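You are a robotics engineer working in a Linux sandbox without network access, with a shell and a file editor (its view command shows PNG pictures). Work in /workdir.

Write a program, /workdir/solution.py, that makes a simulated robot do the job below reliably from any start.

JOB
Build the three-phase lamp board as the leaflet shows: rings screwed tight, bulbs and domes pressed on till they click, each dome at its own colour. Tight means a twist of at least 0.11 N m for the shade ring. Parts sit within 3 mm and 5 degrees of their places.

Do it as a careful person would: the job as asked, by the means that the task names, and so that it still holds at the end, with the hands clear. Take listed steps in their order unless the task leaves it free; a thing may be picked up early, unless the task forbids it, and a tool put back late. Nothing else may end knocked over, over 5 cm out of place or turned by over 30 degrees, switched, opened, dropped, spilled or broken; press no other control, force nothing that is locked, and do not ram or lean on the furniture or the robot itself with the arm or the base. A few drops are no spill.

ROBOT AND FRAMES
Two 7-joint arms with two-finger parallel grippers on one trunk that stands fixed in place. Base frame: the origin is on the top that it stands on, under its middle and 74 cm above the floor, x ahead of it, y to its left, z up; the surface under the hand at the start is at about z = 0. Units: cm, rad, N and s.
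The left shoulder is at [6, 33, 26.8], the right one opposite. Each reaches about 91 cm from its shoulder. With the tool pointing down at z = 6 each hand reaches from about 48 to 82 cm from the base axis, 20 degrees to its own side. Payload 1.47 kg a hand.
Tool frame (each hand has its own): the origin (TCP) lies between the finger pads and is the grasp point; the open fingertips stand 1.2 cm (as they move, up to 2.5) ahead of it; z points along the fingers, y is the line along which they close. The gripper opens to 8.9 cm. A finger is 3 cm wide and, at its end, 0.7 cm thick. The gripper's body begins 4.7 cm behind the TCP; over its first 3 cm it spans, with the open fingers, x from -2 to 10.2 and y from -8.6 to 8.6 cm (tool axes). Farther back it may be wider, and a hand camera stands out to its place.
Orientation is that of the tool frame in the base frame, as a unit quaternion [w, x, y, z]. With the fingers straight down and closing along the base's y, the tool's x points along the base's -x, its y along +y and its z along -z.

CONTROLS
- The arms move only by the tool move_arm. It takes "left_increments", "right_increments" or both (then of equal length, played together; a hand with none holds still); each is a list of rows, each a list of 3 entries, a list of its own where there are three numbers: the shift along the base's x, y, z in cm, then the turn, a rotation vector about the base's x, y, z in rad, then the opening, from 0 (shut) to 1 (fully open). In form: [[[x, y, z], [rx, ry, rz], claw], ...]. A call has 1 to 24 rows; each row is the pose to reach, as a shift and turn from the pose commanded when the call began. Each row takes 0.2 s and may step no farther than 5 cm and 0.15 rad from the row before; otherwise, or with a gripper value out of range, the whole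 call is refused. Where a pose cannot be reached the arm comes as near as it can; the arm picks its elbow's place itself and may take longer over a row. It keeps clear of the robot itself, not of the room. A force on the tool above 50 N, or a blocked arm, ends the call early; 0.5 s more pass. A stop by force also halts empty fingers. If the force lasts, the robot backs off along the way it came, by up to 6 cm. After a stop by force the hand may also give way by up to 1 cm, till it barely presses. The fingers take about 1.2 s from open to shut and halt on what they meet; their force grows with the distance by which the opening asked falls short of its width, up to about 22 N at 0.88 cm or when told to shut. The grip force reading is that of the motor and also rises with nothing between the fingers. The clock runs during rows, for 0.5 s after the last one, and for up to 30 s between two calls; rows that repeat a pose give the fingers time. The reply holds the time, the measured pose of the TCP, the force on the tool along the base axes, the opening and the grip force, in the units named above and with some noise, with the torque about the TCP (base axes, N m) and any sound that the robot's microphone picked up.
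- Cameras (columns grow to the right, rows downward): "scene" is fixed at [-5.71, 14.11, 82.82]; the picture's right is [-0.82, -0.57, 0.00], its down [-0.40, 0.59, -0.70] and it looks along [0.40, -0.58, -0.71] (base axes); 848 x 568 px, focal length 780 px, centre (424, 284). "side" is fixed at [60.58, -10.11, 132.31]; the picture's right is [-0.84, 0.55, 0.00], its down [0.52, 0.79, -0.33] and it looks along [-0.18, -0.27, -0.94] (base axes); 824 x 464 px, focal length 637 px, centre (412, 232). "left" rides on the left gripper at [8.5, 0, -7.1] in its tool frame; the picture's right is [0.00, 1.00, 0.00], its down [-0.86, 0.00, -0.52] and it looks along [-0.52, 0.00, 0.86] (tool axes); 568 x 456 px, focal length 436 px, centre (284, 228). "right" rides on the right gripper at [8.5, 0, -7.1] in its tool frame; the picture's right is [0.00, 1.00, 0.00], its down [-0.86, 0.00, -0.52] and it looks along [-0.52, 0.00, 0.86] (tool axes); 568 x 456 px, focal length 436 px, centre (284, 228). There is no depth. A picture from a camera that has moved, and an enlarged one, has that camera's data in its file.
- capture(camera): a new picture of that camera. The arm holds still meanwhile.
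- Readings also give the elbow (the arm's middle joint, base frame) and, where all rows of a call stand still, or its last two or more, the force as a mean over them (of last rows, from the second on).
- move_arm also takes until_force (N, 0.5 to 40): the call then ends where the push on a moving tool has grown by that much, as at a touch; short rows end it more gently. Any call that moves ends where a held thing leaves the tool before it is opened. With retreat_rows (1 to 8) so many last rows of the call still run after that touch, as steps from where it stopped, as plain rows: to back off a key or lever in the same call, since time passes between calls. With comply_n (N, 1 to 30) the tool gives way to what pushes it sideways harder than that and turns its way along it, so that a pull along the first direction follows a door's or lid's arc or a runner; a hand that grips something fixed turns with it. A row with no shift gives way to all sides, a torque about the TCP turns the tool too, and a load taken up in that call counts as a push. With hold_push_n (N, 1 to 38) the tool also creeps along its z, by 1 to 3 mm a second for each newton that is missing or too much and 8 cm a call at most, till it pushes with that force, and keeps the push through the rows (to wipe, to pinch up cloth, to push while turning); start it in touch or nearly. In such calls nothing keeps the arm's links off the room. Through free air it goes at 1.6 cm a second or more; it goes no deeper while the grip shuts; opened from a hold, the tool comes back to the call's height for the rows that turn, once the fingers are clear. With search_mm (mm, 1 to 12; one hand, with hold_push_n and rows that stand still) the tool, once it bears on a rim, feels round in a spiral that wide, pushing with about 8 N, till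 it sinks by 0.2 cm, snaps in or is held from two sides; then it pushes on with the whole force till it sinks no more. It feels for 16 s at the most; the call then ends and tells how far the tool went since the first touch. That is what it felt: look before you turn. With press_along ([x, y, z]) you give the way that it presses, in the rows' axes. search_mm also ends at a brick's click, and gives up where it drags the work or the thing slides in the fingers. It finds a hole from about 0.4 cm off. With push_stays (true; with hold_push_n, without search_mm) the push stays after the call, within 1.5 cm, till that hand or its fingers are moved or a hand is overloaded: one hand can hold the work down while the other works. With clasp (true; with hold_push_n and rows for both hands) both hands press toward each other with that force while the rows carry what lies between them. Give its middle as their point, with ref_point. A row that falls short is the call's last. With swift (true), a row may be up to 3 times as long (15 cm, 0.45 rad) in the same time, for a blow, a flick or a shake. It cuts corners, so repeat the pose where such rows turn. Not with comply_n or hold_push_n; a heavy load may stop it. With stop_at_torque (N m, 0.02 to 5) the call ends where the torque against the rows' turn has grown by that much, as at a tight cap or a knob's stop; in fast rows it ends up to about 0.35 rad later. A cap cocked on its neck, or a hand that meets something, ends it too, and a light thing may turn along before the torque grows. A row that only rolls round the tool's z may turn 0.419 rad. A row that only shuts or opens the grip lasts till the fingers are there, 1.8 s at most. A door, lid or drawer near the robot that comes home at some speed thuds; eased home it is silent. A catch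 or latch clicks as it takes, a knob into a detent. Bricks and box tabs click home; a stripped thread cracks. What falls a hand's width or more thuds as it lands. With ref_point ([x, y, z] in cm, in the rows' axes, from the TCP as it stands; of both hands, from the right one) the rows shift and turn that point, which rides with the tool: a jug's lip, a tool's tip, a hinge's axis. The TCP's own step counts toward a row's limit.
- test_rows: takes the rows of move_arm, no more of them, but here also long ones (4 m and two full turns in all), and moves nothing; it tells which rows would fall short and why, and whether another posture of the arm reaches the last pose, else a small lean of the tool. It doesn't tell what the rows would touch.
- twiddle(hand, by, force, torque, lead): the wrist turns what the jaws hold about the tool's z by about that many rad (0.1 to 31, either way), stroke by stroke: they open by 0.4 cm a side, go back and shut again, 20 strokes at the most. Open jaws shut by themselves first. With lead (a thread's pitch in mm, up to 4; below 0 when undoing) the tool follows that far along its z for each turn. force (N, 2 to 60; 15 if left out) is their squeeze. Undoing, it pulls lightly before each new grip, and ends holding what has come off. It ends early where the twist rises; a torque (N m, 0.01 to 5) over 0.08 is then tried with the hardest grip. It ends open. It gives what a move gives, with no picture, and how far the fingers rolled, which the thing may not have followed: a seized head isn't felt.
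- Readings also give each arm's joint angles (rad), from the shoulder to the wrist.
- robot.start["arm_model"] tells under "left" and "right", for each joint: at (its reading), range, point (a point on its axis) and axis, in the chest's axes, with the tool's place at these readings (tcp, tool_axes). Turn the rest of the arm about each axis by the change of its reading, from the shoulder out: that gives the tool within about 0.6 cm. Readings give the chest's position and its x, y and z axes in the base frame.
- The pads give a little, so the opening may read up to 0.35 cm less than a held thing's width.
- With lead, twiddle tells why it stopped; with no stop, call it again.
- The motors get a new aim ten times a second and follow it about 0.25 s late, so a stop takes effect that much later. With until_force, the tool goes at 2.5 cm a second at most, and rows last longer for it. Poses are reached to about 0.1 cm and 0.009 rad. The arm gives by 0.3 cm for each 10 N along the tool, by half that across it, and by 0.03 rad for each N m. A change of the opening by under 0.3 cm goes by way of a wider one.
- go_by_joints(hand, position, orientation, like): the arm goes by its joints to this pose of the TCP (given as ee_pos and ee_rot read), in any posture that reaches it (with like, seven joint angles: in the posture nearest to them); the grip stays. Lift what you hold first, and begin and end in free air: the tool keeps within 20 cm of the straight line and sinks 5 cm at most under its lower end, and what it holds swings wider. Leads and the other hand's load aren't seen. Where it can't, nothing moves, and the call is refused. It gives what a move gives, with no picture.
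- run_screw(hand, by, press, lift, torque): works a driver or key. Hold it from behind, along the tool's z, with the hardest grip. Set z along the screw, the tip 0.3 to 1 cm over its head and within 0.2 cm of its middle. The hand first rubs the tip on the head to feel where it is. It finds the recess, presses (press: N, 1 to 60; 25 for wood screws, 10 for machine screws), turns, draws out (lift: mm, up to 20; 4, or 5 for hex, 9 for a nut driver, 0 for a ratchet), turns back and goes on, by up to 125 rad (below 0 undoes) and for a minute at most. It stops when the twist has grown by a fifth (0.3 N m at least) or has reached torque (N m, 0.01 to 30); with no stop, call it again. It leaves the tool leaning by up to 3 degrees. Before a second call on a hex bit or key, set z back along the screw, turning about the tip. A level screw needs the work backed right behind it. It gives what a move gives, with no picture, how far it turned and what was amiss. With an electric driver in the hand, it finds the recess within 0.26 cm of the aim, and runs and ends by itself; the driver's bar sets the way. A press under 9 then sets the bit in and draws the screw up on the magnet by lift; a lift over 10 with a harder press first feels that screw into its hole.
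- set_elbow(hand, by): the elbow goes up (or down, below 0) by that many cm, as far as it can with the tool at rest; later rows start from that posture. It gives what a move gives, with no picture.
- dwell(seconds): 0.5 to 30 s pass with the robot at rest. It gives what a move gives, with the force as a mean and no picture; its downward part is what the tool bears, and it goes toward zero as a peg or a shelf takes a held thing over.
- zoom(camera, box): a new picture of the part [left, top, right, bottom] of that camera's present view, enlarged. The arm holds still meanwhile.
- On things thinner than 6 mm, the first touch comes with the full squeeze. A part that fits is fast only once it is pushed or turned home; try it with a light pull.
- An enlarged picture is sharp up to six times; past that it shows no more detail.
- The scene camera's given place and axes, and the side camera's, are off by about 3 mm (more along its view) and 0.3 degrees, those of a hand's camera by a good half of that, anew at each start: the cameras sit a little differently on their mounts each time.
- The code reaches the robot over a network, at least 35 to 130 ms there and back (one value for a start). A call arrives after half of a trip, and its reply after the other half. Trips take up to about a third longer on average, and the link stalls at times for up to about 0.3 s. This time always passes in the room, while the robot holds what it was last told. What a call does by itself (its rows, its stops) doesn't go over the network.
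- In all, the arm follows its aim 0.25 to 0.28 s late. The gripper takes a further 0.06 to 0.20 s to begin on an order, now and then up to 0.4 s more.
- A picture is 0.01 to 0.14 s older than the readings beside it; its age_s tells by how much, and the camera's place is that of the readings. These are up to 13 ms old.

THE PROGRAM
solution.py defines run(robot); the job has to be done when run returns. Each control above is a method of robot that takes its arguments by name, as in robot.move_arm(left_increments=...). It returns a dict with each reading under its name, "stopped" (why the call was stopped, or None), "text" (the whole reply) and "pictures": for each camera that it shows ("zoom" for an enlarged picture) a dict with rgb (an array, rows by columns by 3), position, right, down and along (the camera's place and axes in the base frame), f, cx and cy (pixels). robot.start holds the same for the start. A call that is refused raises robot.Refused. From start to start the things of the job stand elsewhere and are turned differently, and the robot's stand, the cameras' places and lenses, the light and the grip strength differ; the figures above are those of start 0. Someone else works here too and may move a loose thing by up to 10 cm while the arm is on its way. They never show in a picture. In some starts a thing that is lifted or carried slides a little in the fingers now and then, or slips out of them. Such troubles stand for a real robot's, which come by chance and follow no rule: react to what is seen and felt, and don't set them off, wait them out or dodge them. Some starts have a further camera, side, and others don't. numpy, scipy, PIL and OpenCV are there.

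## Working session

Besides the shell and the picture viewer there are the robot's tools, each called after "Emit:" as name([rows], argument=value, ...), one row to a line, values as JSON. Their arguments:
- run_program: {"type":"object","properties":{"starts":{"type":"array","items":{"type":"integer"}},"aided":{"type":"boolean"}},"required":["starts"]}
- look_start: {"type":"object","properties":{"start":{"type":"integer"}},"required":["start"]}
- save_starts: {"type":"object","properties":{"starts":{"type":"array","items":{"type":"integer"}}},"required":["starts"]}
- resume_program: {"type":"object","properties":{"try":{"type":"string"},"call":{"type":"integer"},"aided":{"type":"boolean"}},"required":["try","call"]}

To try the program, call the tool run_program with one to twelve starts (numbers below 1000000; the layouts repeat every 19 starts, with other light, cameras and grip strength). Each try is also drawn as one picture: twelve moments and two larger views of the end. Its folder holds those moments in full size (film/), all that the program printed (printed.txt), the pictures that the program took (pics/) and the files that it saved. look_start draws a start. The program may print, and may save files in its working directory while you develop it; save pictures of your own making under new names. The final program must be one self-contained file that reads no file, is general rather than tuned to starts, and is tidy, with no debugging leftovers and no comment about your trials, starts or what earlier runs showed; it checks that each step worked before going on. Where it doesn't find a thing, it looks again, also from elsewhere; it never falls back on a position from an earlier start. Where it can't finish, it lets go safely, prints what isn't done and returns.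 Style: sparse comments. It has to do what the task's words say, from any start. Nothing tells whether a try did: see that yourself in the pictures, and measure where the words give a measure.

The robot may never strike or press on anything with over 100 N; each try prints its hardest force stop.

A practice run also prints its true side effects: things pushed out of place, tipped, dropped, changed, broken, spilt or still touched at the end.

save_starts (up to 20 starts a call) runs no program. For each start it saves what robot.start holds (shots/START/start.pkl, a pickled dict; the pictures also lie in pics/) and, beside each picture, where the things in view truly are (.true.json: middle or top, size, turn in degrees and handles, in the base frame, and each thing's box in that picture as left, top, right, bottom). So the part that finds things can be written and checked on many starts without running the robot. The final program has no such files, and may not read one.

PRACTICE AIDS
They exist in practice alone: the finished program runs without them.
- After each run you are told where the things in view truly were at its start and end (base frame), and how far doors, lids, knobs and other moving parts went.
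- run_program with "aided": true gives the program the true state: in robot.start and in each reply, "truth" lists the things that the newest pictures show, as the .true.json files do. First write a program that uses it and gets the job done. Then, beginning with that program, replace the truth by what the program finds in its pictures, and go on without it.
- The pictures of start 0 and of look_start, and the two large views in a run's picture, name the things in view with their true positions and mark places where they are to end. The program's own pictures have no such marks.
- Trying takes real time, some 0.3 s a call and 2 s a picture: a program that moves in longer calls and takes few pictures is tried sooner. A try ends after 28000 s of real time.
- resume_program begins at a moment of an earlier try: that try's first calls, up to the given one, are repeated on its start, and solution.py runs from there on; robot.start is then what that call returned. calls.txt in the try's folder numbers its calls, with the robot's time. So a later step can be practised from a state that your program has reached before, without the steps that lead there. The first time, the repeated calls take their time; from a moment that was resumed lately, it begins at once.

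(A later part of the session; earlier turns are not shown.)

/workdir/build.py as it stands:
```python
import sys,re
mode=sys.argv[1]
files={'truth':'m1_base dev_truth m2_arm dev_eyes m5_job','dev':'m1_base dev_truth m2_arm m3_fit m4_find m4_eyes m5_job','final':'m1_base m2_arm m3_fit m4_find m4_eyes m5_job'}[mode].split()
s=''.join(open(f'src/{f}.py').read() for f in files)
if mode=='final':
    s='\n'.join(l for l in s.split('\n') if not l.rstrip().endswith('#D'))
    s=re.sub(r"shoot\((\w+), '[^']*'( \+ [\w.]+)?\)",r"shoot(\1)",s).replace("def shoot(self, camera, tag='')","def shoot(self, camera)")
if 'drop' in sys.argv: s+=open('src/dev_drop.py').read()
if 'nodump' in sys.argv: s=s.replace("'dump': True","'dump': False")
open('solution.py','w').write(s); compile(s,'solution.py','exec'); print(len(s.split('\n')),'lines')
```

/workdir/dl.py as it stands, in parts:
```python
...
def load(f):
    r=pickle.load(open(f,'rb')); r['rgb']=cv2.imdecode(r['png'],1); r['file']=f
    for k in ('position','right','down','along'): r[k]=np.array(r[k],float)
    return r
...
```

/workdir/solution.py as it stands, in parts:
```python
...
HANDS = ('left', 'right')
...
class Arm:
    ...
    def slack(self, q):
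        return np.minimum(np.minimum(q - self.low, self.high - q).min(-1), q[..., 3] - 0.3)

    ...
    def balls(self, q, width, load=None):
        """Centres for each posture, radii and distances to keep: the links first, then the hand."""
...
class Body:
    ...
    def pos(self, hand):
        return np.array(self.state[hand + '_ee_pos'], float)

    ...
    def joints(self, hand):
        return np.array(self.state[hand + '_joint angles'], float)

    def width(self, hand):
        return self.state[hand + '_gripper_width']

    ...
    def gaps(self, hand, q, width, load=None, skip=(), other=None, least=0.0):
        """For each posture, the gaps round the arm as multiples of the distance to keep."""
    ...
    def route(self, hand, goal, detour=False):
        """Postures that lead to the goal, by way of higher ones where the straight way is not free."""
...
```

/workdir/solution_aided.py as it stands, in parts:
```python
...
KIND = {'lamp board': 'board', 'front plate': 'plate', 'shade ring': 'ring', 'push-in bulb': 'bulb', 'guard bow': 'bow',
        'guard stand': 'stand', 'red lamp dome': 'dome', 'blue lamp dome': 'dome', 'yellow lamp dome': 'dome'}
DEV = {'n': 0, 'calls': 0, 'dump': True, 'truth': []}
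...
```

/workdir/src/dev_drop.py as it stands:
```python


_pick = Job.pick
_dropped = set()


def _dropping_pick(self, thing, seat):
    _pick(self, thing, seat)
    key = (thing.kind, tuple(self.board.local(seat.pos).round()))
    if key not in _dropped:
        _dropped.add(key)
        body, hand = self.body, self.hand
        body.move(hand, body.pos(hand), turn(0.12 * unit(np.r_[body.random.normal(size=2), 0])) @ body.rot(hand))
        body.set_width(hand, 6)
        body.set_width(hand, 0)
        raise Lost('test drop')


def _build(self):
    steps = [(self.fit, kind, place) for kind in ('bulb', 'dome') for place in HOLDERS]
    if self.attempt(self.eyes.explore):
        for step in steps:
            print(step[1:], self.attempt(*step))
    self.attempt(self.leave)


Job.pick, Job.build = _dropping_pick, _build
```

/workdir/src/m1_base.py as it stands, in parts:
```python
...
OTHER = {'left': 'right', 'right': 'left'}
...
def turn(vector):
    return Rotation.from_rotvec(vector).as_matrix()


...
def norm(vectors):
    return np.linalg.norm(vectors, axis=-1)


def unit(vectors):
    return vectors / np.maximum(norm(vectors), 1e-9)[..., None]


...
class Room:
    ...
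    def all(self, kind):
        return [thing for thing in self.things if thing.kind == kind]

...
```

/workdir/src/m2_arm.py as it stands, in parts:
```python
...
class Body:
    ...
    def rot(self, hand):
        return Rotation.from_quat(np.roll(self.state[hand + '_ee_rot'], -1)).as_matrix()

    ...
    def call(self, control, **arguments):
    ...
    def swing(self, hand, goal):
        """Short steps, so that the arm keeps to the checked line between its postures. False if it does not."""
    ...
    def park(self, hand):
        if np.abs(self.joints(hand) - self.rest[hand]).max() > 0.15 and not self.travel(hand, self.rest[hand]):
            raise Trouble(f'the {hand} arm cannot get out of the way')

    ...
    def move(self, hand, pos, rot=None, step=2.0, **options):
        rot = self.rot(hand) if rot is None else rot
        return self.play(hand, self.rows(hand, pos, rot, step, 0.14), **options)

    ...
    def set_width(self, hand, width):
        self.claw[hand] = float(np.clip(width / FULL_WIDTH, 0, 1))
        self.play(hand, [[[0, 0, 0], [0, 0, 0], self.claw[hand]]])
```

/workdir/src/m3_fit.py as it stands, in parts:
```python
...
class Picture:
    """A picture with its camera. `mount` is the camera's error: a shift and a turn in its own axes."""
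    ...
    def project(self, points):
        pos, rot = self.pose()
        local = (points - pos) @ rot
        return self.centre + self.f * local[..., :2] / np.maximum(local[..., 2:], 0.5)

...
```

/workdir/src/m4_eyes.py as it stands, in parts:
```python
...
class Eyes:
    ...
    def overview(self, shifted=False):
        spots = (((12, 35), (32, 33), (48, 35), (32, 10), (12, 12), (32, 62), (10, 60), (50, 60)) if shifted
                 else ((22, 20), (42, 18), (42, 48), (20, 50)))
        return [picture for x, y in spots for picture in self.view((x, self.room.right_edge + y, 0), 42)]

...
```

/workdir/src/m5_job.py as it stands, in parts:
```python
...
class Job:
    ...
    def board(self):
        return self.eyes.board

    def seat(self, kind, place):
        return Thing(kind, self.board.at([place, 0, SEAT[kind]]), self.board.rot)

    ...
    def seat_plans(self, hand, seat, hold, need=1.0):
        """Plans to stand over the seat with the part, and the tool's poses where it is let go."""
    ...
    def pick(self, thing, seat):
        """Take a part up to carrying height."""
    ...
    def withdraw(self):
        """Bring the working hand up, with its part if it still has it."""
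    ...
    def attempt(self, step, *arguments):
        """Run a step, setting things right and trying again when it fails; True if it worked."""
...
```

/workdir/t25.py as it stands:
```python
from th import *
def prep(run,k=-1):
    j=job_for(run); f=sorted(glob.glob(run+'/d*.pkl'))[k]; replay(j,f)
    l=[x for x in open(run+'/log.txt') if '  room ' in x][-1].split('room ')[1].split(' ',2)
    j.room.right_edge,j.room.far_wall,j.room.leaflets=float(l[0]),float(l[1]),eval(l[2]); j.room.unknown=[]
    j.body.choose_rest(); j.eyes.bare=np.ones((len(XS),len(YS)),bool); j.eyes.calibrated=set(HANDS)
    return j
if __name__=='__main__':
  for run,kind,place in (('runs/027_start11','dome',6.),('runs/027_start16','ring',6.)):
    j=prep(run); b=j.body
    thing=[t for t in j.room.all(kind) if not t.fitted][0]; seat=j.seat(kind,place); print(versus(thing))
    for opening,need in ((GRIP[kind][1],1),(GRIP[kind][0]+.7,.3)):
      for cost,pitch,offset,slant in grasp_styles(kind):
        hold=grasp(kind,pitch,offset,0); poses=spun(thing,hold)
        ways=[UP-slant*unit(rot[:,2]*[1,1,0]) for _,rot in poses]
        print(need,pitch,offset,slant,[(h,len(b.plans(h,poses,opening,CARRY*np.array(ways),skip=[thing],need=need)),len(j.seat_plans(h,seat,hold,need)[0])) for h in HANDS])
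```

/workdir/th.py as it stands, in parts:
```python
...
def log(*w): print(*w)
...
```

```bash
cd /workdir && head -12 tf.py; cat t13.py | head -30; python3 build.py dev >/dev/null; cp solution.py /tmp/dev.py; python3 build.py final; cat > t44.py <<'E'
from t25 import *
for run,k in (('runs/036_start5',-1),('runs/036_start9',-3)):
    j=prep(run,k); b=j.body
    for hand in HANDS:
        q=b.joints(hand); g=b.gaps(hand,q[None],b.width(hand),b.load[hand],least=1.0)[0]
        (c,),r,keep,link=b.arms[hand].balls(q[None],b.width(hand),b.load[hand]); c=c[link>0]; l=link[link>0]
        o=np.argsort(g)[:3]
        print(run,hand,q,b.pos(hand),'slack',b.arms[hand].slack(q).round(2),[(i,g[i].round(2),(l[i],c[i]) if i<len(c) else 'own') for i in o], b.route(hand,b.rest[hand]) is not None)
E
python3 t44.py 2>&1 | tail -8
```

```text
# offline harness
import glob,pickle,time,sys,os
src=''.join(open(f'/workdir/src/{f}.py').read() for f in ['m1_base','dev_truth','m2_arm','m3_fit']+['m4_find','m4_eyes']+['m5_job'])
exec(compile(src,'all','exec'))
from dl import load,bgr
from mont import mont
RUNS=sorted(glob.glob('runs/023_start*'),key=lambda s:int(s.split('start')[1]))+['runs/022_start3']
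def pic(r,mounts=None):
    p=Picture(r,None if mounts is None else mounts.get(r['camera'])); p.r=r
    if r['camera'] in HANDS:
        pos,rot,w,q=r['hands'][r['camera']]
        p.covers=[(Thing('hand',pos,rot),[faces(x) for x in finger_pieces(w)])]
from tf import *
LAYOUTS=eval(open('src_aided/dev_eyes.py').readline().split('=',1)[1])
class Rb: pass
def mk(i):
    r=Rb(); r.start=pickle.load(open(f'shots/{i}/start.pkl','rb')); room=Room(); b=Body(r,room); e=Eyes(b,room)
    return r,room,b,e
def setstate(b,r):
    for h,(pos,rot,w,q) in r['hands'].items():
        b.state[h+'_ee_pos']=pos; b.state[h+'_ee_rot']=np.roll(Rotation.from_matrix(rot).as_quat(),1); b.state[h+'_gripper_width']=w; b.state[h+'_joint angles']=q
def topmap(pics,table,room,true):
    views=top_views(pics,0,lambda p:p.smooth)
    im=sum(v*s[...,None] for v,s in views)/np.maximum(1,sum(s for v,s in views))[...,None]
    im=np.clip(im*1.3,0,255).astype(np.uint8)[...,::-1].copy()
    im[table]=im[table]*0.6+np.array([0,70,0])
    def P(x,y): return (int((y-YS[0])/CELL),int((x-XS[0])/CELL))
    cv2.line(im,P(-12,room.right_edge),P(80,room.right_edge),(0,0,255),1)
    cv2.line(im,P(room.far_wall,-100),P(room.far_wall,70),(0,0,255),1)
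    for lo,hi,f in room.leaflets: cv2.line(im,P(f,lo),P(f,hi),(0,0,255),2)
    lo,hi,f=true[2]; cv2.line(im,P(f,lo),P(f,hi),(255,255,0),1);cv2.line(im,P(-12,true[1]),P(80,true[1]),(255,255,0),1)
    return np.ascontiguousarray(im[::-1,::-1])
if __name__=='__main__':
  ims=[];ims2=[]
  for i in range(19):
    r,room,b,e=mk(i); t0=time.time()
    pics=[e.develop(c,d) for c,d in r.start['pictures'].items()]
    pics=[p for p,c in zip(pics,r.start['pictures']) if len(table_samples(p,room))>60 and c not in sys.argv]
    tb=map_room(room,pics)
    print(i,LAYOUTS[i][1:],'|',room.right_edge,room.far_wall,np.round([l for l in room.leaflets if l[1]-l[0]>2.5 or l[2]<52],0).astype(int).tolist(),round(time.time()-t0,1))
    ims.append(topmap(pics,tb,room,LAYOUTS[i]))
    run=[x for x in RUNS if x.endswith(f'start{i}')]
1933 lines
runs/036_start5 left [-0.2  -0.46 -0.01  1.49 -0.    2.11 -0.2 ] [30.04 37.99 55.03] slack 0.99 [(np.int64(0), np.float64(9.33), (np.int64(1), array([ 5.81, 33.98, 18.8 ]))), (np.int64(1), np.float64(11.83), (np.int64(1), array([ 5.81, 33.98, 22.8 ]))), (np.int64(7), np.float64(12.1), (np.int64(2), array([ 2.82, 23.71, 36.64])))] True
runs/036_start5 right [ 1.16  1.27 -1.61  1.83  0.8   2.44  2.57] [ 35.86 -23.51  17.78] slack 0.49 [(np.int64(2), np.float64(3.7), (np.int64(1), array([  6.92, -33.4 ,  26.8 ]))), (np.int64(1), np.float64(3.87), (np.int64(1), array([  6.92, -33.4 ,  22.8 ]))), (np.int64(51), np.float64(3.96), (np.int64(7), array([ 34.14, -25.47,  15.69])))] False
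runs/036_start9 left [-0.2  -0.47 -0.    1.5  -0.    2.11 -0.2 ] [29.99 37.98 54.94] slack 0.99 [(np.int64(0), np.float64(9.33), (np.int64(1), array([ 5.8, 34. , 18.8]))), (np.int64(1), np.float64(11.83), (np.int64(1), array([ 5.8, 34. , 22.8]))), (np.int64(7), np.float64(12.1), (np.int64(2), array([ 2.82, 23.72, 36.63])))] True
runs/036_start9 right [-0.17  0.35  0.    2.04  0.54  1.84 -2.76] [ 36.06 -24.73  16.89] slack 0.3 [(np.int64(18), np.float64(2.48), (np.int64(4), array([ 32.11, -46.59,  49.83]))), (np.int64(17), np.float64(2.78), (np.int64(4), array([ 27.86, -45.86,  50.71]))), (np.int64(16), np.float64(3.22), (np.int64(4), array([ 23.6 , -45.13,  51.59])))] True
```

```bash
cd /workdir && grep -h -E "(move_arm|go_by).*left the tool" runs/*/log.txt | cut -c1-110; sed -n 549,554p runs/037_start200/calls.txt | tr '\n' ';'; echo; grep -h -A12 "left the tool" runs/035_start117/log.txt | grep -E "stock (plate|ring)|MISS" | cut -c1-130 | head -5; python3 - <<'E'
import json,glob
f=sorted(glob.glob('shots/0/pics/*.true.json'))[0]
print([t for t in json.load(open(f)) if 'bow' in t['name']] if isinstance(json.load(open(f)),list) else str(json.load(open(f)))[:900])
E
```

```text
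[57 103s]        move_arm {'stopped': 'stopped in row 6 (left hand): the held thing left the tool; the command
[181 301s]        go_by_joints {'stopped': 'stopped (left hand): the held thing left the tool; the commanded p
[54 90s]        move_arm {'stopped': 'stopped in row 6 (left hand): the held thing left the tool; the commande
[46 80s]        move_arm {'stopped': 'stopped in row 6 (right hand): the held thing left the tool; the command
[311 500s]        go_by_joints {'stopped': 'stopped (left hand): the held thing left the tool; the commanded p
549 832.8 s move_arm;550 834.0 s move_arm;551 835.9 s move_arm;552 836.7 s go_by_joints;553 838.0 s move_arm;554 840.0 s move_arm;
[64 100s]   stock plate [ 19.33 -18.6    1.2 ] yaw 93.3 tilt 0.0 | err [ 0.03 -0.    0.  ] yaw -87.0 tilt 0
[64 100s]   stock ring [28.1  -1.78  0.  ] yaw 0.0 tilt 0.0 | err [0.   0.02 0.  ] yaw 53.0 tilt 0
[64 100s]   stock ring [46.02  1.23  0.  ] yaw 0.0 tilt 0.0 | err [-0.08  0.03  0.  ] yaw -117.0 tilt 0
[64 100s]   stock ring [12.42 -7.72  0.  ] yaw 0.0 tilt 0.0 | err [-0.08 -0.12  0.  ] yaw -9.0 tilt 0
[332 527s]   stock ring [ 26.21 -13.02   0.  ] yaw 0.0 tilt 0.0 | err [-0.09 -0.02  0.  ] yaw 24.0 tilt 0
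{'time_s': 0.0, 'things': [{'name': 'lamp board', 'centre': [37.3, -51.3, 3.5], 'size': [23.0, 9.6, 7.0], 'yaw': -86.0, 'tilt': 0, 'foot_top_z': [0.0, 7.0]}, {'name': 'front plate', 'centre': [19.2, -50.3, 1.4], 'size': [22.4, 5.6, 0.4], 'yaw': -57.0, 'tilt': 0, 'foot_top_z': [1.2, 1.6]}, {'name': 'guard bow', 'centre': [29.4, -69.1, 6.6], 'size': [20.2, 1.4, 12.3], 'yaw': 9.0, 'tilt': 0, 'foot_top_z': [0.4, 12.7]}, {'name': 'shade ring', 'centre': [19.1, -33.3, 0.6], 'size': [4.0, 4.0, 1.2], 'yaw': -42.0, 'tilt': 0, 'foot_top_z': [0.0, 1.2]}, {'name': 'push-in bulb', 'centre': [47.8, -39.8, 2.3], 'size': [2.1, 2.1, 4.6], 'yaw': -165.0, 'tilt': 0, 'foot_top_z': [0.0, 4.7]}, {'name': 'red lamp dome', 'centre': [42.1, -26.4, 2.9], 'size': [3.4, 3.4, 5.7], 'yaw': 138.0, 'tilt': 0, 'foot_top_z': [0.0, 5.7], 'box': [0, 105, 34, 162]}, {'name': 'shade ring', 'centre': [31.6, -34.4, 0.6], 'size
```

```bash
cd /workdir && cp src/dev_drop.py src/dev_drop_round.py && cat > src/dev_drop.py <<'E'


_random = None


def _drop(self, kind, place, share):
    body = self.body
    hand = self.hand
    plans, stops = self.seat_plans(hand, self.seat(kind, place), body.hold[hand])
    body.park(OTHER[hand])
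    path = np.array([body.joints(hand)] + body.route(hand, plans[0].q))
    at = share * (len(path) - 1)
    for q in path[1:int(at) + 1]:
        body.swing(hand, q)
    body.swing(hand, path[int(at)] + (at % 1) * (path[int(at) + 1] - path[int(at)]))
    body.move(hand, body.pos(hand), turn(0.06 * unit(np.r_[_random.normal(size=2), 0])) @ body.rot(hand))
    body.set_width(hand, body.width(hand) + 1.0)
    body.call('dwell', seconds=1.0)
    body.set_width(hand, 0)
    log('DROPPED', kind, round(share, 2))


def _build(self):
    global _random
    if self.attempt(self.eyes.explore):
        _random = np.random.default_rng(int(self.board.pos[0] * 1e4))
        for kind in ('bow', 'plate'):
            self.pick(self.room.all(kind)[0], self.seat(kind, 0))
            _drop(self, kind, 0, _random.uniform(0, 0.9))
            self.withdraw()
            log('PICS', kind, DEV['n'] + 1)
            self.eyes.overview()
            self.eyes.overview(True)
            log('PICSEND', kind, DEV['n'], [t for t in DEV['truth'] if kind in t['name']])
    self.attempt(self.leave)


Job.build = _build
E
python3 build.py dev drop
```

```text
2068 lines
```

Emit:
run_program(starts=[0,1,2,3,4,5,6,7,8,9], aided=true)

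```text
start 0: the program crashed; ended at 157 s after 105 calls; force stops 0; side effects: none; picture: runs/038_start0/film.png
truly, at the start (base frame, cm): lamp board middle [37.3, -51.3, 3.5], turned -86.0 degrees; front plate middle [19.2, -50.3, 1.4], turned -57.0 degrees; guard bow middle [29.4, -69.1, 6.6], turned 9.0 degrees; shade ring middle [19.1, -33.3, 0.6], turned -42.0 degrees; push-in bulb middle [47.8, -39.8, 2.3], turned -165.0 degrees; red lamp dome middle [42.1, -26.4, 2.9], turned 138.0 degrees; shade ring middle [31.6, -34.4, 0.6], turned -69.0 degrees; push-in bulb middle [49.5, -48.5, 2.3], turned -37.0 degrees; yellow lamp dome middle [48.0, -20.8, 2.9], turned 88.0 degrees; shade ring middle [48.7, -34.0, 0.6], turned 85.0 degrees; push-in bulb middle [46.5, -55.0, 2.7], turned -90.0 degrees; blue lamp dome middle [30.8, -26.3, 2.9], turned -155.0 degrees; fan regulator middle [45.0, -5.7, 2.0], turned -90.0 degrees; clip-in socket middle [35.5, -5.7, 0.8], turned -93.0 degrees; fuse holder middle [35.5, -13.0, 0.9], turned -87.0 degrees; clip-in socket middle [26.0, -5.7, 0.8], turned -89.0 degrees
truly, at the end (base frame, cm): lamp board middle [37.3, -51.3, 3.5], turned -86.0 degrees; front plate middle [18.2, -50.6, 2.0], turned -57.0 degrees; guard bow middle [19.4, -53.9, 2.2], turned 79.0 degrees; shade ring middle [19.1, -33.3, 0.6], turned -42.0 degrees; push-in bulb middle [47.8, -39.8, 2.3], turned -165.0 degrees; red lamp dome middle [42.1, -26.4, 2.9], turned 138.0 degrees; shade ring middle [31.6, -34.4, 0.6], turned -69.0 degrees; push-in bulb middle [49.5, -48.5, 2.3], turned -37.0 degrees; yellow lamp dome middle [48.0, -20.8, 2.9], turned 88.0 degrees; shade ring middle [48.7, -34.0, 0.6], turned 85.0 degrees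; push-in bulb middle [46.5, -55.0, 2.7], turned -90.0 degrees; blue lamp dome middle [30.8, -26.3, 2.9], turned -155.0 degrees; plate rest middle [19.2, -50.3, 0.6], turned -57.0 degrees; guard stand middle [29.5, -69.1, 1.8], turned 9.0 degrees; bulb block middle [46.5, -49.5, 0.7], turned -90.0 degrees; lamp board leaflet middle [63.4, -49.5, 13.3], turned -90.0 degrees
Traceback (most recent call last):
  File "solution.py", line 2029, in run
    Job(robot).build()
    ~~~~~~~~~~~~~~~~^^
  File "solution.py", line 2057, in _build
    self.pick(self.room.all(kind)[0], self.seat(kind, 0))
    ~~~~~~~~~^^^^^^^^^^^^^^^^^^^^^^^^^^^^^^^^^^^^^^^^^^^^
  File "solution.py", line 1706, in pick
    pos, rot, way = self.reach_for(thing, seat)
                    ~~~~~~~~~~~~~~^^^^^^^^^^^^^
  File "solution.py", line 1688, in reach_for
    raise Lost(f'the {thing.kind} is not where it was')
<run_path>.Lost: the plate is not where it was

start 1: the program ran to its end; ended at 307 s after 207 calls; force stops 0; side effects: none; picture: runs/038_start1/film.png
truly, at the start (base frame, cm): lamp board middle [30.1, -17.3, 3.5], turned -92.0 degrees; front plate middle [15.4, -16.6, 1.4], turned -102.0 degrees; guard bow middle [29.1, -34.7, 6.6], turned -1.0 degrees; shade ring middle [17.5, 0.8, 0.6], turned 20.0 degrees; push-in bulb middle [38.6, -12.2, 2.3], turned 81.0 degrees; red lamp dome middle [41.4, 16.5, 2.9], turned -79.0 degrees; shade ring middle [31.8, 6.5, 0.6], turned -27.0 degrees; push-in bulb middle [45.6, -16.0, 2.3], turned 150.0 degrees; yellow lamp dome middle [44.0, 10.5, 2.9], turned 69.0 degrees; shade ring middle [39.7, -1.2, 0.6], turned 74.0 degrees; push-in bulb middle [43.6, -25.8, 2.3], turned -126.0 degrees; blue lamp dome middle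 [16.2, 11.9, 2.9], turned 15.0 degrees; fan regulator middle [40.0, 29.3, 2.0], turned -90.0 degrees; fuse holder middle [30.5, 22.0, 0.9], turned -87.0 degrees; clip-in socket middle [30.5, 29.3, 0.8], turned -93.0 degrees; lamp board leaflet middle [58.4, -14.5, 13.3], turned -90.0 degrees
truly, at the end (base frame, cm): lamp board middle [30.1, -17.3, 3.5], turned -92.0 degrees; front plate middle [15.4, -16.2, 1.4], turned -136.0 degrees; guard bow middle [22.8, -28.3, 4.9], turned 43.0 degrees; shade ring middle [17.5, 0.8, 0.6], turned 20.0 degrees; push-in bulb middle [38.6, -12.2, 2.3], turned 81.0 degrees; red lamp dome middle [41.4, 16.5, 2.9], turned -79.0 degrees; shade ring middle [31.8, 6.5, 0.6], turned -27.0 degrees; push-in bulb middle [45.6, -16.0, 2.3], turned 150.0 degrees; yellow lamp dome middle [44.0, 10.5, 2.9], turned 69.0 degrees; shade ring middle [39.7, -1.2, 0.6], turned 74.0 degrees; push-in bulb middle [43.6, -25.8, 2.3], turned -126.0 degrees; blue lamp dome middle [16.2, 11.9, 2.9], turned 15.0 degrees

start 2: the program ran to its end; ended at 292 s after 199 calls; force stops 0; side effects: none; picture: runs/038_start2/film.png
truly, at the start (base frame, cm): lamp board middle [35.6, -19.0, 3.5], turned -92.0 degrees; front plate middle [19.2, -20.0, 1.4], turned -94.0 degrees; guard bow middle [38.7, -38.4, 6.6], turned -15.0 degrees; shade ring middle [10.7, -4.8, 0.6], turned -112.0 degrees; push-in bulb middle [45.3, -11.8, 2.3], turned -51.0 degrees; red lamp dome middle [29.0, -2.1, 2.9], turned -112.0 degrees; shade ring middle [26.6, -10.5, 0.6], turned -91.0 degrees; push-in bulb middle [45.2, -20.7, 2.7], turned -85.0 degrees; yellow lamp dome middle [43.5, 6.8, 2.9], turned -89.0 degrees; shade ring middle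 [38.5, -3.1, 0.6], turned -118.0 degrees; push-in bulb middle [50.5, -26.6, 2.3], turned 155.0 degrees; blue lamp dome middle [34.5, 6.1, 2.9], turned -28.0 degrees; lamp board leaflet middle [63.4, -19.5, 13.3], turned -90.0 degrees; bulb block middle [45.2, -20.7, 0.7], turned -85.0 degrees; fuse holder middle [35.5, 17.0, 0.9], turned -87.0 degrees; guard stand middle [38.7, -38.4, 1.8], turned -15.0 degrees
truly, at the end (base frame, cm): lamp board middle [35.6, -19.0, 3.5], turned -92.0 degrees; front plate middle [26.6, -13.4, 3.2], turned -55.0 degrees; guard bow middle [33.9, -27.2, 2.6], turned -11.0 degrees; shade ring middle [10.7, -4.8, 0.6], turned -112.0 degrees; push-in bulb middle [45.3, -11.8, 2.3], turned -51.0 degrees; red lamp dome middle [28.1, -1.3, 2.9], turned -140.0 degrees; shade ring middle [26.3, -10.5, 0.6], turned -91.0 degrees; push-in bulb middle [45.2, -20.7, 2.7], turned -85.0 degrees; yellow lamp dome middle [43.5, 6.8, 2.9], turned -89.0 degrees; shade ring middle [38.5, -3.1, 0.6], turned -118.0 degrees; push-in bulb middle [50.5, -26.6, 2.3], turned 155.0 degrees; blue lamp dome middle [34.5, 6.1, 2.9], turned -28.0 degrees; 6 A stock carton lid middle [10.0, -66.3, 47.2], turned to -0.0 degrees (shut 0.0, open 170.0); stock carton middle [10.0, -67.0, 44.0], turned -180.0 degrees
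truly, parts that move: 6 A stock carton lid turns from 0 (shut) to 170 (open) degrees: -0 at the start, -0 to -0 on the way, -0 at the end

start 3: the program ran to its end; ended at 280 s after 202 calls; force stops 0; side effects: none; picture: runs/038_start3/film.png
truly, at the start (base frame, cm): lamp board middle [35.1, -22.0, 3.5], turned -94.0 degrees; front plate middle [19.7, -18.5, 1.4], turned -87.0 degrees; guard bow middle [34.2, -40.5, 6.6], turned -10.0 degrees; shade ring middle [12.5, -7.6, 0.6], turned -9.0 degrees; push-in bulb middle [50.7, -12.7, 2.3], turned -117.0 degrees; red lamp dome middle [40.2, 8.6, 2.9], turned 128.0 degrees; shade ring middle [28.1, -1.8, 0.6], turned 53.0 degrees; push-in bulb middle [50.5, -18.1, 2.3], turned -95.0 degrees; yellow lamp dome middle [55.0, 8.1, 2.9], turned -153.0 degrees; shade ring middle [46.1, 1.2, 0.6], turned -117.0 degrees; push-in bulb middle [43.2, -22.2, 2.3], turned 180.0 degrees; blue lamp dome middle [22.3, 5.1, 2.9], turned -99.0 degrees; guard stand middle [34.2, -40.5, 1.8], turned -10.0 degrees; lamp board leaflet middle [63.4, -19.5, 13.3], turned -90.0 degrees; bulb block middle [45.6, -17.3, 0.7], turned -85.0 degrees; fan regulator middle [45.0, 24.3, 2.0], turned -90.0 degrees
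truly, at the end (base frame, cm): lamp board middle [35.1, -22.0, 3.5], turned -94.0 degrees; front plate middle [25.0, -19.0, 0.9], turned -91.0 degrees; guard bow middle [52.7, -25.4, 4.9], turned -91.0 degrees; shade ring middle [12.5, -7.6, 0.6], turned -9.0 degrees; push-in bulb middle [50.7, -12.7, 2.3], turned -117.0 degrees; red lamp dome middle [40.2, 8.6, 2.9], turned 128.0 degrees; shade ring middle [28.1, -1.8, 0.6], turned 53.0 degrees; push-in bulb middle [50.5, -18.1, 2.3], turned -95.0 degrees; yellow lamp dome middle [55.0, 8.1, 2.9], turned -153.0 degrees; shade ring middle [46.1, 1.2, 0.6], turned -117.0 degrees; push-in bulb middle [43.2, -22.2, 2.3], turned 180.0 degrees; blue lamp dome middle [22.3, 5.1, 2.9], turned -99.0 degrees

start 4: the program ran to its end; ended at 243 s after 180 calls; force stops 0; side effects: none; picture: runs/038_start4/film.png
truly, at the start (base frame, cm): lamp board middle [35.9, -29.0, 3.5], turned -82.0 degrees; front plate middle [19.2, -29.7, 1.4], turned -91.0 degrees; guard bow middle [24.0, -48.3, 6.6], turned -13.0 degrees; shade ring middle [14.9, -12.0, 0.6], turned 102.0 degrees; push-in bulb middle [50.9, -23.2, 2.3], turned -18.0 degrees; red lamp dome middle [34.7, -3.3, 2.9], turned 178.0 degrees; shade ring middle [38.9, -11.2, 0.6], turned -113.0 degrees; push-in bulb middle [50.6, -31.6, 2.3], turned 140.0 degrees; yellow lamp dome middle [48.7, -4.2, 2.9], turned 128.0 degrees; shade ring middle [46.8, -13.0, 0.6], turned -156.0 degrees; push-in bulb middle [45.6, -46.8, 2.3], turned 62.0 degrees; blue lamp dome middle [27.6, -8.8, 2.9], turned 159.0 degrees; fan regulator middle [45.0, 14.3, 2.0], turned -90.0 degrees; fuse holder middle [35.5, 7.0, 0.9], turned -87.0 degrees; clip-in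 socket middle [35.5, 14.3, 0.8], turned -93.0 degrees; lamp board leaflet middle [63.4, -29.5, 13.3], turned -90.0 degrees
truly, at the end (base frame, cm): lamp board middle [35.9, -29.0, 3.5], turned -82.0 degrees; front plate middle [24.3, -28.6, 0.2], turned -98.0 degrees; guard bow middle [36.2, -42.1, 3.2], turned -64.0 degrees; shade ring middle [14.9, -12.0, 0.6], turned 102.0 degrees; push-in bulb middle [50.9, -23.2, 2.3], turned -18.0 degrees; red lamp dome middle [34.7, -3.3, 2.9], turned 178.0 degrees; shade ring middle [38.9, -11.2, 0.6], turned -113.0 degrees; push-in bulb middle [50.6, -31.6, 2.3], turned 140.0 degrees; yellow lamp dome middle [48.7, -4.2, 2.9], turned 128.0 degrees; shade ring middle [46.8, -13.0, 0.6], turned -156.0 degrees; push-in bulb middle [51.0, -44.0, 1.1], turned 118.0 degrees; blue lamp dome middle [27.6, -8.8, 2.9], turned 159.0 degrees

start 5: the program ran to its end; ended at 321 s after 211 calls; force stops 0; side effects: none; picture: runs/038_start5/film.png
truly, at the start (base frame, cm): lamp board middle [34.4, -16.3, 3.5], turned -93.0 degrees; front plate middle [21.1, -12.5, 1.4], turned -87.0 degrees; guard bow middle [33.6, -36.7, 6.6], turned 1.0 degrees; shade ring middle [22.8, 5.6, 0.6], turned -119.0 degrees; push-in bulb middle [46.2, -4.8, 2.3], turned 34.0 degrees; red lamp dome middle [43.2, 12.7, 2.9], turned 86.0 degrees; shade ring middle [33.7, 1.1, 0.6], turned -11.0 degrees; push-in bulb middle [45.1, -19.0, 2.7], turned -97.0 degrees; yellow lamp dome middle [53.1, 17.3, 2.9], turned -92.0 degrees; shade ring middle [47.0, 2.2, 0.6], turned 135.0 degrees; push-in bulb middle [44.4, -24.5, 2.7], turned -97.0 degrees; blue lamp dome middle [31.6, 11.9, 2.9], turned -77.0 degrees; bulb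 block middle [45.1, -19.0, 0.7], turned -97.0 degrees; lamp board leaflet middle [63.4, -14.5, 13.3], turned -90.0 degrees; fuse holder middle [35.5, 22.0, 0.9], turned -87.0 degrees; guard stand middle [33.6, -36.6, 1.8], turned 1.0 degrees
truly, at the end (base frame, cm): lamp board middle [34.4, -16.3, 3.5], turned -93.0 degrees; front plate middle [24.1, -13.1, 1.4], turned -81.0 degrees; guard bow middle [41.4, -36.4, 2.1], turned 14.0 degrees; shade ring middle [22.8, 5.6, 0.6], turned -119.0 degrees; push-in bulb middle [46.2, -4.8, 2.3], turned 34.0 degrees; red lamp dome middle [43.2, 12.7, 2.9], turned 86.0 degrees; shade ring middle [33.7, 1.1, 0.6], turned -11.0 degrees; push-in bulb middle [45.1, -19.0, 2.7], turned -97.0 degrees; yellow lamp dome middle [53.1, 17.3, 2.9], turned -92.0 degrees; shade ring middle [47.0, 2.2, 0.6], turned 135.0 degrees; push-in bulb middle [44.6, -25.0, 2.8], turned -108.0 degrees; blue lamp dome middle [31.6, 11.9, 2.9], turned -77.0 degrees

start 6: the program ran to its end; ended at 316 s after 204 calls; force stops 0; side effects: none; picture: runs/038_start6/film.png
truly, at the start (base frame, cm): lamp board middle [32.3, -16.8, 3.5], turned -91.0 degrees; front plate middle [15.9, -14.1, 1.4], turned -107.0 degrees; guard bow middle [34.8, -36.5, 6.6], turned 3.0 degrees; shade ring middle [12.8, 6.0, 0.6], turned -120.0 degrees; push-in bulb middle [44.1, -6.8, 2.3], turned -32.0 degrees; red lamp dome middle [23.0, 10.1, 2.9], turned -92.0 degrees; shade ring middle [31.8, 5.2, 0.6], turned 38.0 degrees; push-in bulb middle [44.9, -13.6, 2.3], turned 150.0 degrees; yellow lamp dome middle [33.9, 12.1, 2.9], turned -4.0 degrees; shade ring middle [43.5, 2.8, 0.6], turned -68.0 degrees; push-in bulb middle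 [41.1, -18.3, 2.7], turned -89.0 degrees; blue lamp dome middle [8.1, 15.3, 2.9], turned -104.0 degrees; fan regulator middle [40.0, 29.3, 2.0], turned -90.0 degrees; fuse holder middle [30.5, 22.0, 0.9], turned -87.0 degrees; lamp board leaflet middle [58.4, -13.6, 13.3], turned -91.0 degrees; guard stand middle [34.8, -36.5, 1.8], turned 3.0 degrees
truly, at the end (base frame, cm): lamp board middle [32.3, -16.8, 3.5], turned -91.0 degrees; front plate middle [17.1, -11.7, 1.4], turned -136.0 degrees; guard bow middle [27.5, -22.6, 2.7], turned 50.0 degrees; shade ring middle [12.8, 6.0, 0.6], turned -120.0 degrees; push-in bulb middle [44.2, -6.8, 2.3], turned -32.0 degrees; red lamp dome middle [23.0, 10.1, 2.9], turned -92.0 degrees; shade ring middle [31.8, 5.2, 0.6], turned 38.0 degrees; push-in bulb middle [46.0, -11.2, 1.0], turned 162.0 degrees; yellow lamp dome middle [33.9, 12.1, 2.9], turned -4.0 degrees; shade ring middle [43.5, 2.8, 0.6], turned -68.0 degrees; push-in bulb middle [44.0, -18.2, 2.8], turned -68.0 degrees; blue lamp dome middle [8.1, 15.3, 2.9], turned -104.0 degrees

start 7: the program ran to its end; ended at 277 s after 198 calls; force stops 0; side effects: pl guard on the floor; picture: runs/038_start7/film.png
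truly, at the start (base frame, cm): lamp board middle [35.4, -19.2, 3.5], turned -89.0 degrees; front plate middle [24.4, -18.1, 1.4], turned -88.0 degrees; guard bow middle [36.9, -40.6, 6.6], turned 8.0 degrees; shade ring middle [16.3, -9.3, 0.6], turned 131.0 degrees; push-in bulb middle [44.8, -9.3, 2.3], turned -34.0 degrees; red lamp dome middle [33.4, 11.2, 2.9], turned 39.0 degrees; shade ring middle [21.1, 2.0, 0.6], turned -9.0 degrees; push-in bulb middle [43.5, -14.6, 2.3], turned 172.0 degrees; yellow lamp dome middle [47.2, -1.8, 2.9], turned -38.0 degrees; shade ring middle [34.0, 3.8, 0.6], turned -122.0 degrees; push-in bulb middle [44.3, -32.4, 2.3], turned 1.0 degrees; blue lamp dome middle [9.7, -1.3, 2.9], turned -100.0 degrees; guard stand middle [36.9, -40.6, 1.8], turned 8.0 degrees; fuse holder middle [35.5, 17.0, 0.9], turned -87.0 degrees; neon indicator middle [26.0, 17.0, 1.1], turned -94.0 degrees; fan regulator middle [45.0, 24.3, 2.0], turned -90.0 degrees
truly, at the end (base frame, cm): lamp board middle [35.4, -19.2, 3.5], turned -89.0 degrees; front plate middle [25.0, -17.5, 1.4], turned -92.0 degrees; guard bow middle [50.6, -60.7, -73.5], turned -113.0 degrees; shade ring middle [16.3, -9.3, 0.6], turned 131.0 degrees; push-in bulb middle [44.8, -9.3, 2.3], turned -34.0 degrees; red lamp dome middle [33.4, 11.2, 2.9], turned 39.0 degrees; shade ring middle [21.1, 2.0, 0.6], turned -9.0 degrees; push-in bulb middle [43.5, -14.6, 2.3], turned 172.0 degrees; yellow lamp dome middle [47.2, -1.8, 2.9], turned -38.0 degrees; shade ring middle [34.0, 3.8, 0.6], turned -122.0 degrees; push-in bulb middle [-0.7, -28.4, 1.1], turned -16.0 degrees; blue lamp dome middle [9.7, -1.3, 2.9], turned -100.0 degrees; stock carton middle [10.0,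 -67.0, 44.0], turned -180.0 degrees

start 8: the program ran to its end; ended at 301 s after 197 calls; force stops 0; side effects: none; picture: runs/038_start8/film.png
truly, at the start (base frame, cm): lamp board middle [34.6, -21.2, 3.5], turned -93.0 degrees; front plate middle [20.7, -18.5, 1.4], turned -82.0 degrees; guard bow middle [32.7, -38.6, 6.6], turned -3.0 degrees; shade ring middle [23.1, 1.8, 0.6], turned -177.0 degrees; push-in bulb middle [51.0, -16.7, 2.3], turned 12.0 degrees; red lamp dome middle [35.0, 9.8, 2.9], turned 34.0 degrees; shade ring middle [37.6, -2.5, 0.6], turned 170.0 degrees; push-in bulb middle [43.1, -21.2, 2.3], turned -68.0 degrees; yellow lamp dome middle [45.0, 9.7, 2.9], turned 37.0 degrees; shade ring middle [47.7, -0.9, 0.6], turned 2.0 degrees; push-in bulb middle [46.6, -28.8, 2.3], turned -32.0 degrees; blue lamp dome middle [13.1, 5.6, 2.9], turned -107.0 degrees; fuse holder middle [35.5, 17.0, 0.9], turned -87.0 degrees; guard stand middle [32.7, -38.6, 1.8], turned -3.0 degrees; neon indicator middle [26.0, 17.0, 1.1], turned -94.0 degrees; bulb block middle [45.6, -15.7, 0.7], turned -84.0 degrees
truly, at the end (base frame, cm): lamp board middle [34.6, -21.2, 3.5], turned -93.0 degrees; front plate middle [22.6, -17.5, 1.4], turned -114.0 degrees; guard bow middle [36.0, -23.2, 2.9], turned 37.0 degrees; shade ring middle [23.1, 1.8, 0.6], turned -177.0 degrees; push-in bulb middle [51.0, -16.7, 2.3], turned 12.0 degrees; red lamp dome middle [35.0, 9.8, 2.9], turned 34.0 degrees; shade ring middle [37.6, -2.5, 0.6], turned 170.0 degrees; push-in bulb middle [43.1, -21.2, 2.3], turned -68.0 degrees; yellow lamp dome middle [45.0, 9.7, 2.9], turned 37.0 degrees; shade ring middle [47.7, -0.9, 0.6], turned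 2.0 degrees; push-in bulb middle [46.6, -28.8, 2.3], turned -32.0 degrees; blue lamp dome middle [13.1, 5.6, 2.9], turned -107.0 degrees; 6 A stock carton lid middle [10.0, -66.3, 47.2], turned to -0.0 degrees (shut 0.0, open 170.0); stock carton middle [10.0, -67.0, 44.0], turned -180.0 degrees
truly, parts that move: 6 A stock carton lid turns from 0 (shut) to 170 (open) degrees: -0 at the start, -0 to -0 on the way, -0 at the end

start 9: the program ran to its end; ended at 251 s after 180 calls; force stops 0; side effects: none; picture: runs/038_start9/film.png
truly, at the start (base frame, cm): lamp board middle [34.6, -23.3, 3.5], turned -88.0 degrees; front plate middle [20.7, -28.7, 1.4], turned -75.0 degrees; guard bow middle [38.7, -45.0, 6.6], turned 0.0 degrees; shade ring middle [24.0, -7.9, 0.6], turned -96.0 degrees; push-in bulb middle [43.2, -18.4, 2.3], turned -98.0 degrees; red lamp dome middle [35.1, -1.3, 2.9], turned 83.0 degrees; shade ring middle [34.6, -7.1, 0.6], turned -95.0 degrees; push-in bulb middle [44.4, -23.2, 2.3], turned -153.0 degrees; yellow lamp dome middle [34.2, 6.0, 2.9], turned 126.0 degrees; shade ring middle [48.7, -6.3, 0.6], turned -59.0 degrees; push-in bulb middle [41.0, -39.3, 2.3], turned -113.0 degrees; blue lamp dome middle [17.8, -9.1, 2.9], turned 63.0 degrees; fuse holder middle [35.5, 12.0, 0.9], turned -87.0 degrees; neon indicator middle [26.0, 12.0, 1.1], turned -94.0 degrees; fan regulator middle [45.0, 19.3, 2.0], turned -90.0 degrees; clip-in socket middle [35.5, 19.3, 0.8], turned -93.0 degrees
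truly, at the end (base frame, cm): lamp board middle [34.6, -23.3, 3.5], turned -87.0 degrees; front plate middle [26.4, -24.9, 0.2], turned -85.0 degrees; guard bow middle [44.0, -26.9, 2.3], turned -59.0 degrees; shade ring middle [24.0, -7.9, 0.6], turned -96.0 degrees; push-in bulb middle [41.0, -11.1, 1.0], turned -47.0 degrees; red lamp dome middle [35.1, -1.3, 2.9], turned 83.0 degrees; shade ring middle [34.6, -7.1, 0.6], turned -95.0 degrees; push-in bulb middle [41.7, -23.2, 1.0], turned 67.0 degrees; yellow lamp dome middle [34.2, 6.0, 2.9], turned 126.0 degrees; shade ring middle [48.7, -6.3, 0.6], turned -59.0 degrees; push-in bulb middle [33.5, -41.2, 1.1], turned -83.0 degrees; blue lamp dome middle [17.8, -9.1, 2.9], turned 63.0 degrees; stock carton middle [10.0, -72.0, 44.0], turned -180.0 degrees
truly, parts that move: 6 A stock carton lid turns from 0 (shut) to 170 (open) degrees: -0 at the start, -0 to -0 on the way, -0 at the end
```

```bash
cd /workdir && python3 build.py final; cat mont.py dl.py | head -30; cat > t45.py <<'E'
from t25 import *
def span(run,kind):
    L=open(run+'/log.txt').read().split('\n')
    a=[int(l.split()[4]) for l in L if f'PICS {kind}' in l]; b=[l for l in L if f'PICSEND {kind}' in l]
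    if not a or not b: return None
    fs=sorted(glob.glob(run+'/d*.pkl')); return fs[a[0]-1:int(b[0].split()[4])]
def truth_of(fs,kind):
    for f in fs:
        for t in pickle.load(open(f,'rb'))['truth']:
            if KIND.get(t['name'])==kind and f!=fs[0]: return t
if __name__=='__main__':
    ims=[]
    for kind in ('bow','plate'):
      for i in range(10):
        run=f'runs/038_start{i}'; fs=span(run,kind)
        if not fs: continue
        t=truth_of(fs,kind)
        if not t or (kind=='plate' and t['tilt']<2): continue
        best=None
        for f in fs:
            d=load(f); p=Picture(d); u=p.project(np.array(t['centre'])); s=norm(u-[284,228])
            if best is None or s<best[0]: best=s,d,u
        _,d,u=best; x,y=np.clip(u-[160,150],0,[568-320,456-300]).astype(int)
        im=np.ascontiguousarray(np.clip(d['rgb'][y:y+300,x:x+320,::-1]*1.2,0,255).astype(np.uint8)); cv2.putText(im,f'{i} {kind} {t["tilt"]}',(4,16),0,0.55,(0,255,255),1); ims.append(im)
    while len(ims)%4: ims.append(0*ims[0])
    cv2.imwrite('v/a.png',np.vstack([np.hstack(ims[k:k+4]) for k in range(0,len(ims),4)]))
E
python3 t45.py
```

```text
1933 lines
import sys, cv2, numpy as np
def mont(files, out, cols=2, scale=1.0, labels=None):
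    ims=[cv2.imread(f) if isinstance(f,str) else f for f in files]
    ims=[cv2.resize(i,None,fx=scale,fy=scale,interpolation=cv2.INTER_AREA if scale<1 else cv2.INTER_CUBIC) for i in ims]
    H=max(i.shape[0] for i in ims); W=max(i.shape[1] for i in ims)
    rows=(len(ims)+cols-1)//cols
    M=np.zeros((rows*H,cols*W,3),np.uint8)
    for k,i in enumerate(ims):
        r,c=divmod(k,cols); M[r*H:r*H+i.shape[0],c*W:c*W+i.shape[1]]=i
        l=labels[k] if labels else (files[k][-34:] if isinstance(files[k],str) else str(k))
        cv2.putText(M,l,(c*W+4,r*H+14),0,0.45,(0,255,0),1)
    cv2.imwrite(out,M)
if __name__=='__main__':
    mont(sys.argv[4:],sys.argv[1],int(sys.argv[2]),float(sys.argv[3]))
import pickle,cv2,glob,numpy as np
np.set_printoptions(precision=2,suppress=True,linewidth=170)
def load(f):
    r=pickle.load(open(f,'rb')); r['rgb']=cv2.imdecode(r['png'],1); r['file']=f
    for k in ('position','right','down','along'): r[k]=np.array(r[k],float)
    return r
def ray(p,u,v): d=p['along']+(u-p['cx'])/p['f']*p['right']+(v-p['cy'])/p['f']*p['down']; return d/np.linalg.norm(d)
def proj(p,P):
    d=np.asarray(P)-p['position']; z=d@p['along']
    return np.stack([p['cx']+p['f']*(d@p['right'])/z, p['cy']+p['f']*(d@p['down'])/z],-1)
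def tri(obs):
    A=np.zeros((3,3));b=np.zeros(3)
    for p,u,v in obs:
        d=ray(p,u,v); M=np.eye(3)-np.outer(d,d); A+=M; b+=M@p['position']
    return np.linalg.solve(A,b)
def bgr(p): return np.ascontiguousarray(p['rgb'][:,:,::-1])
```

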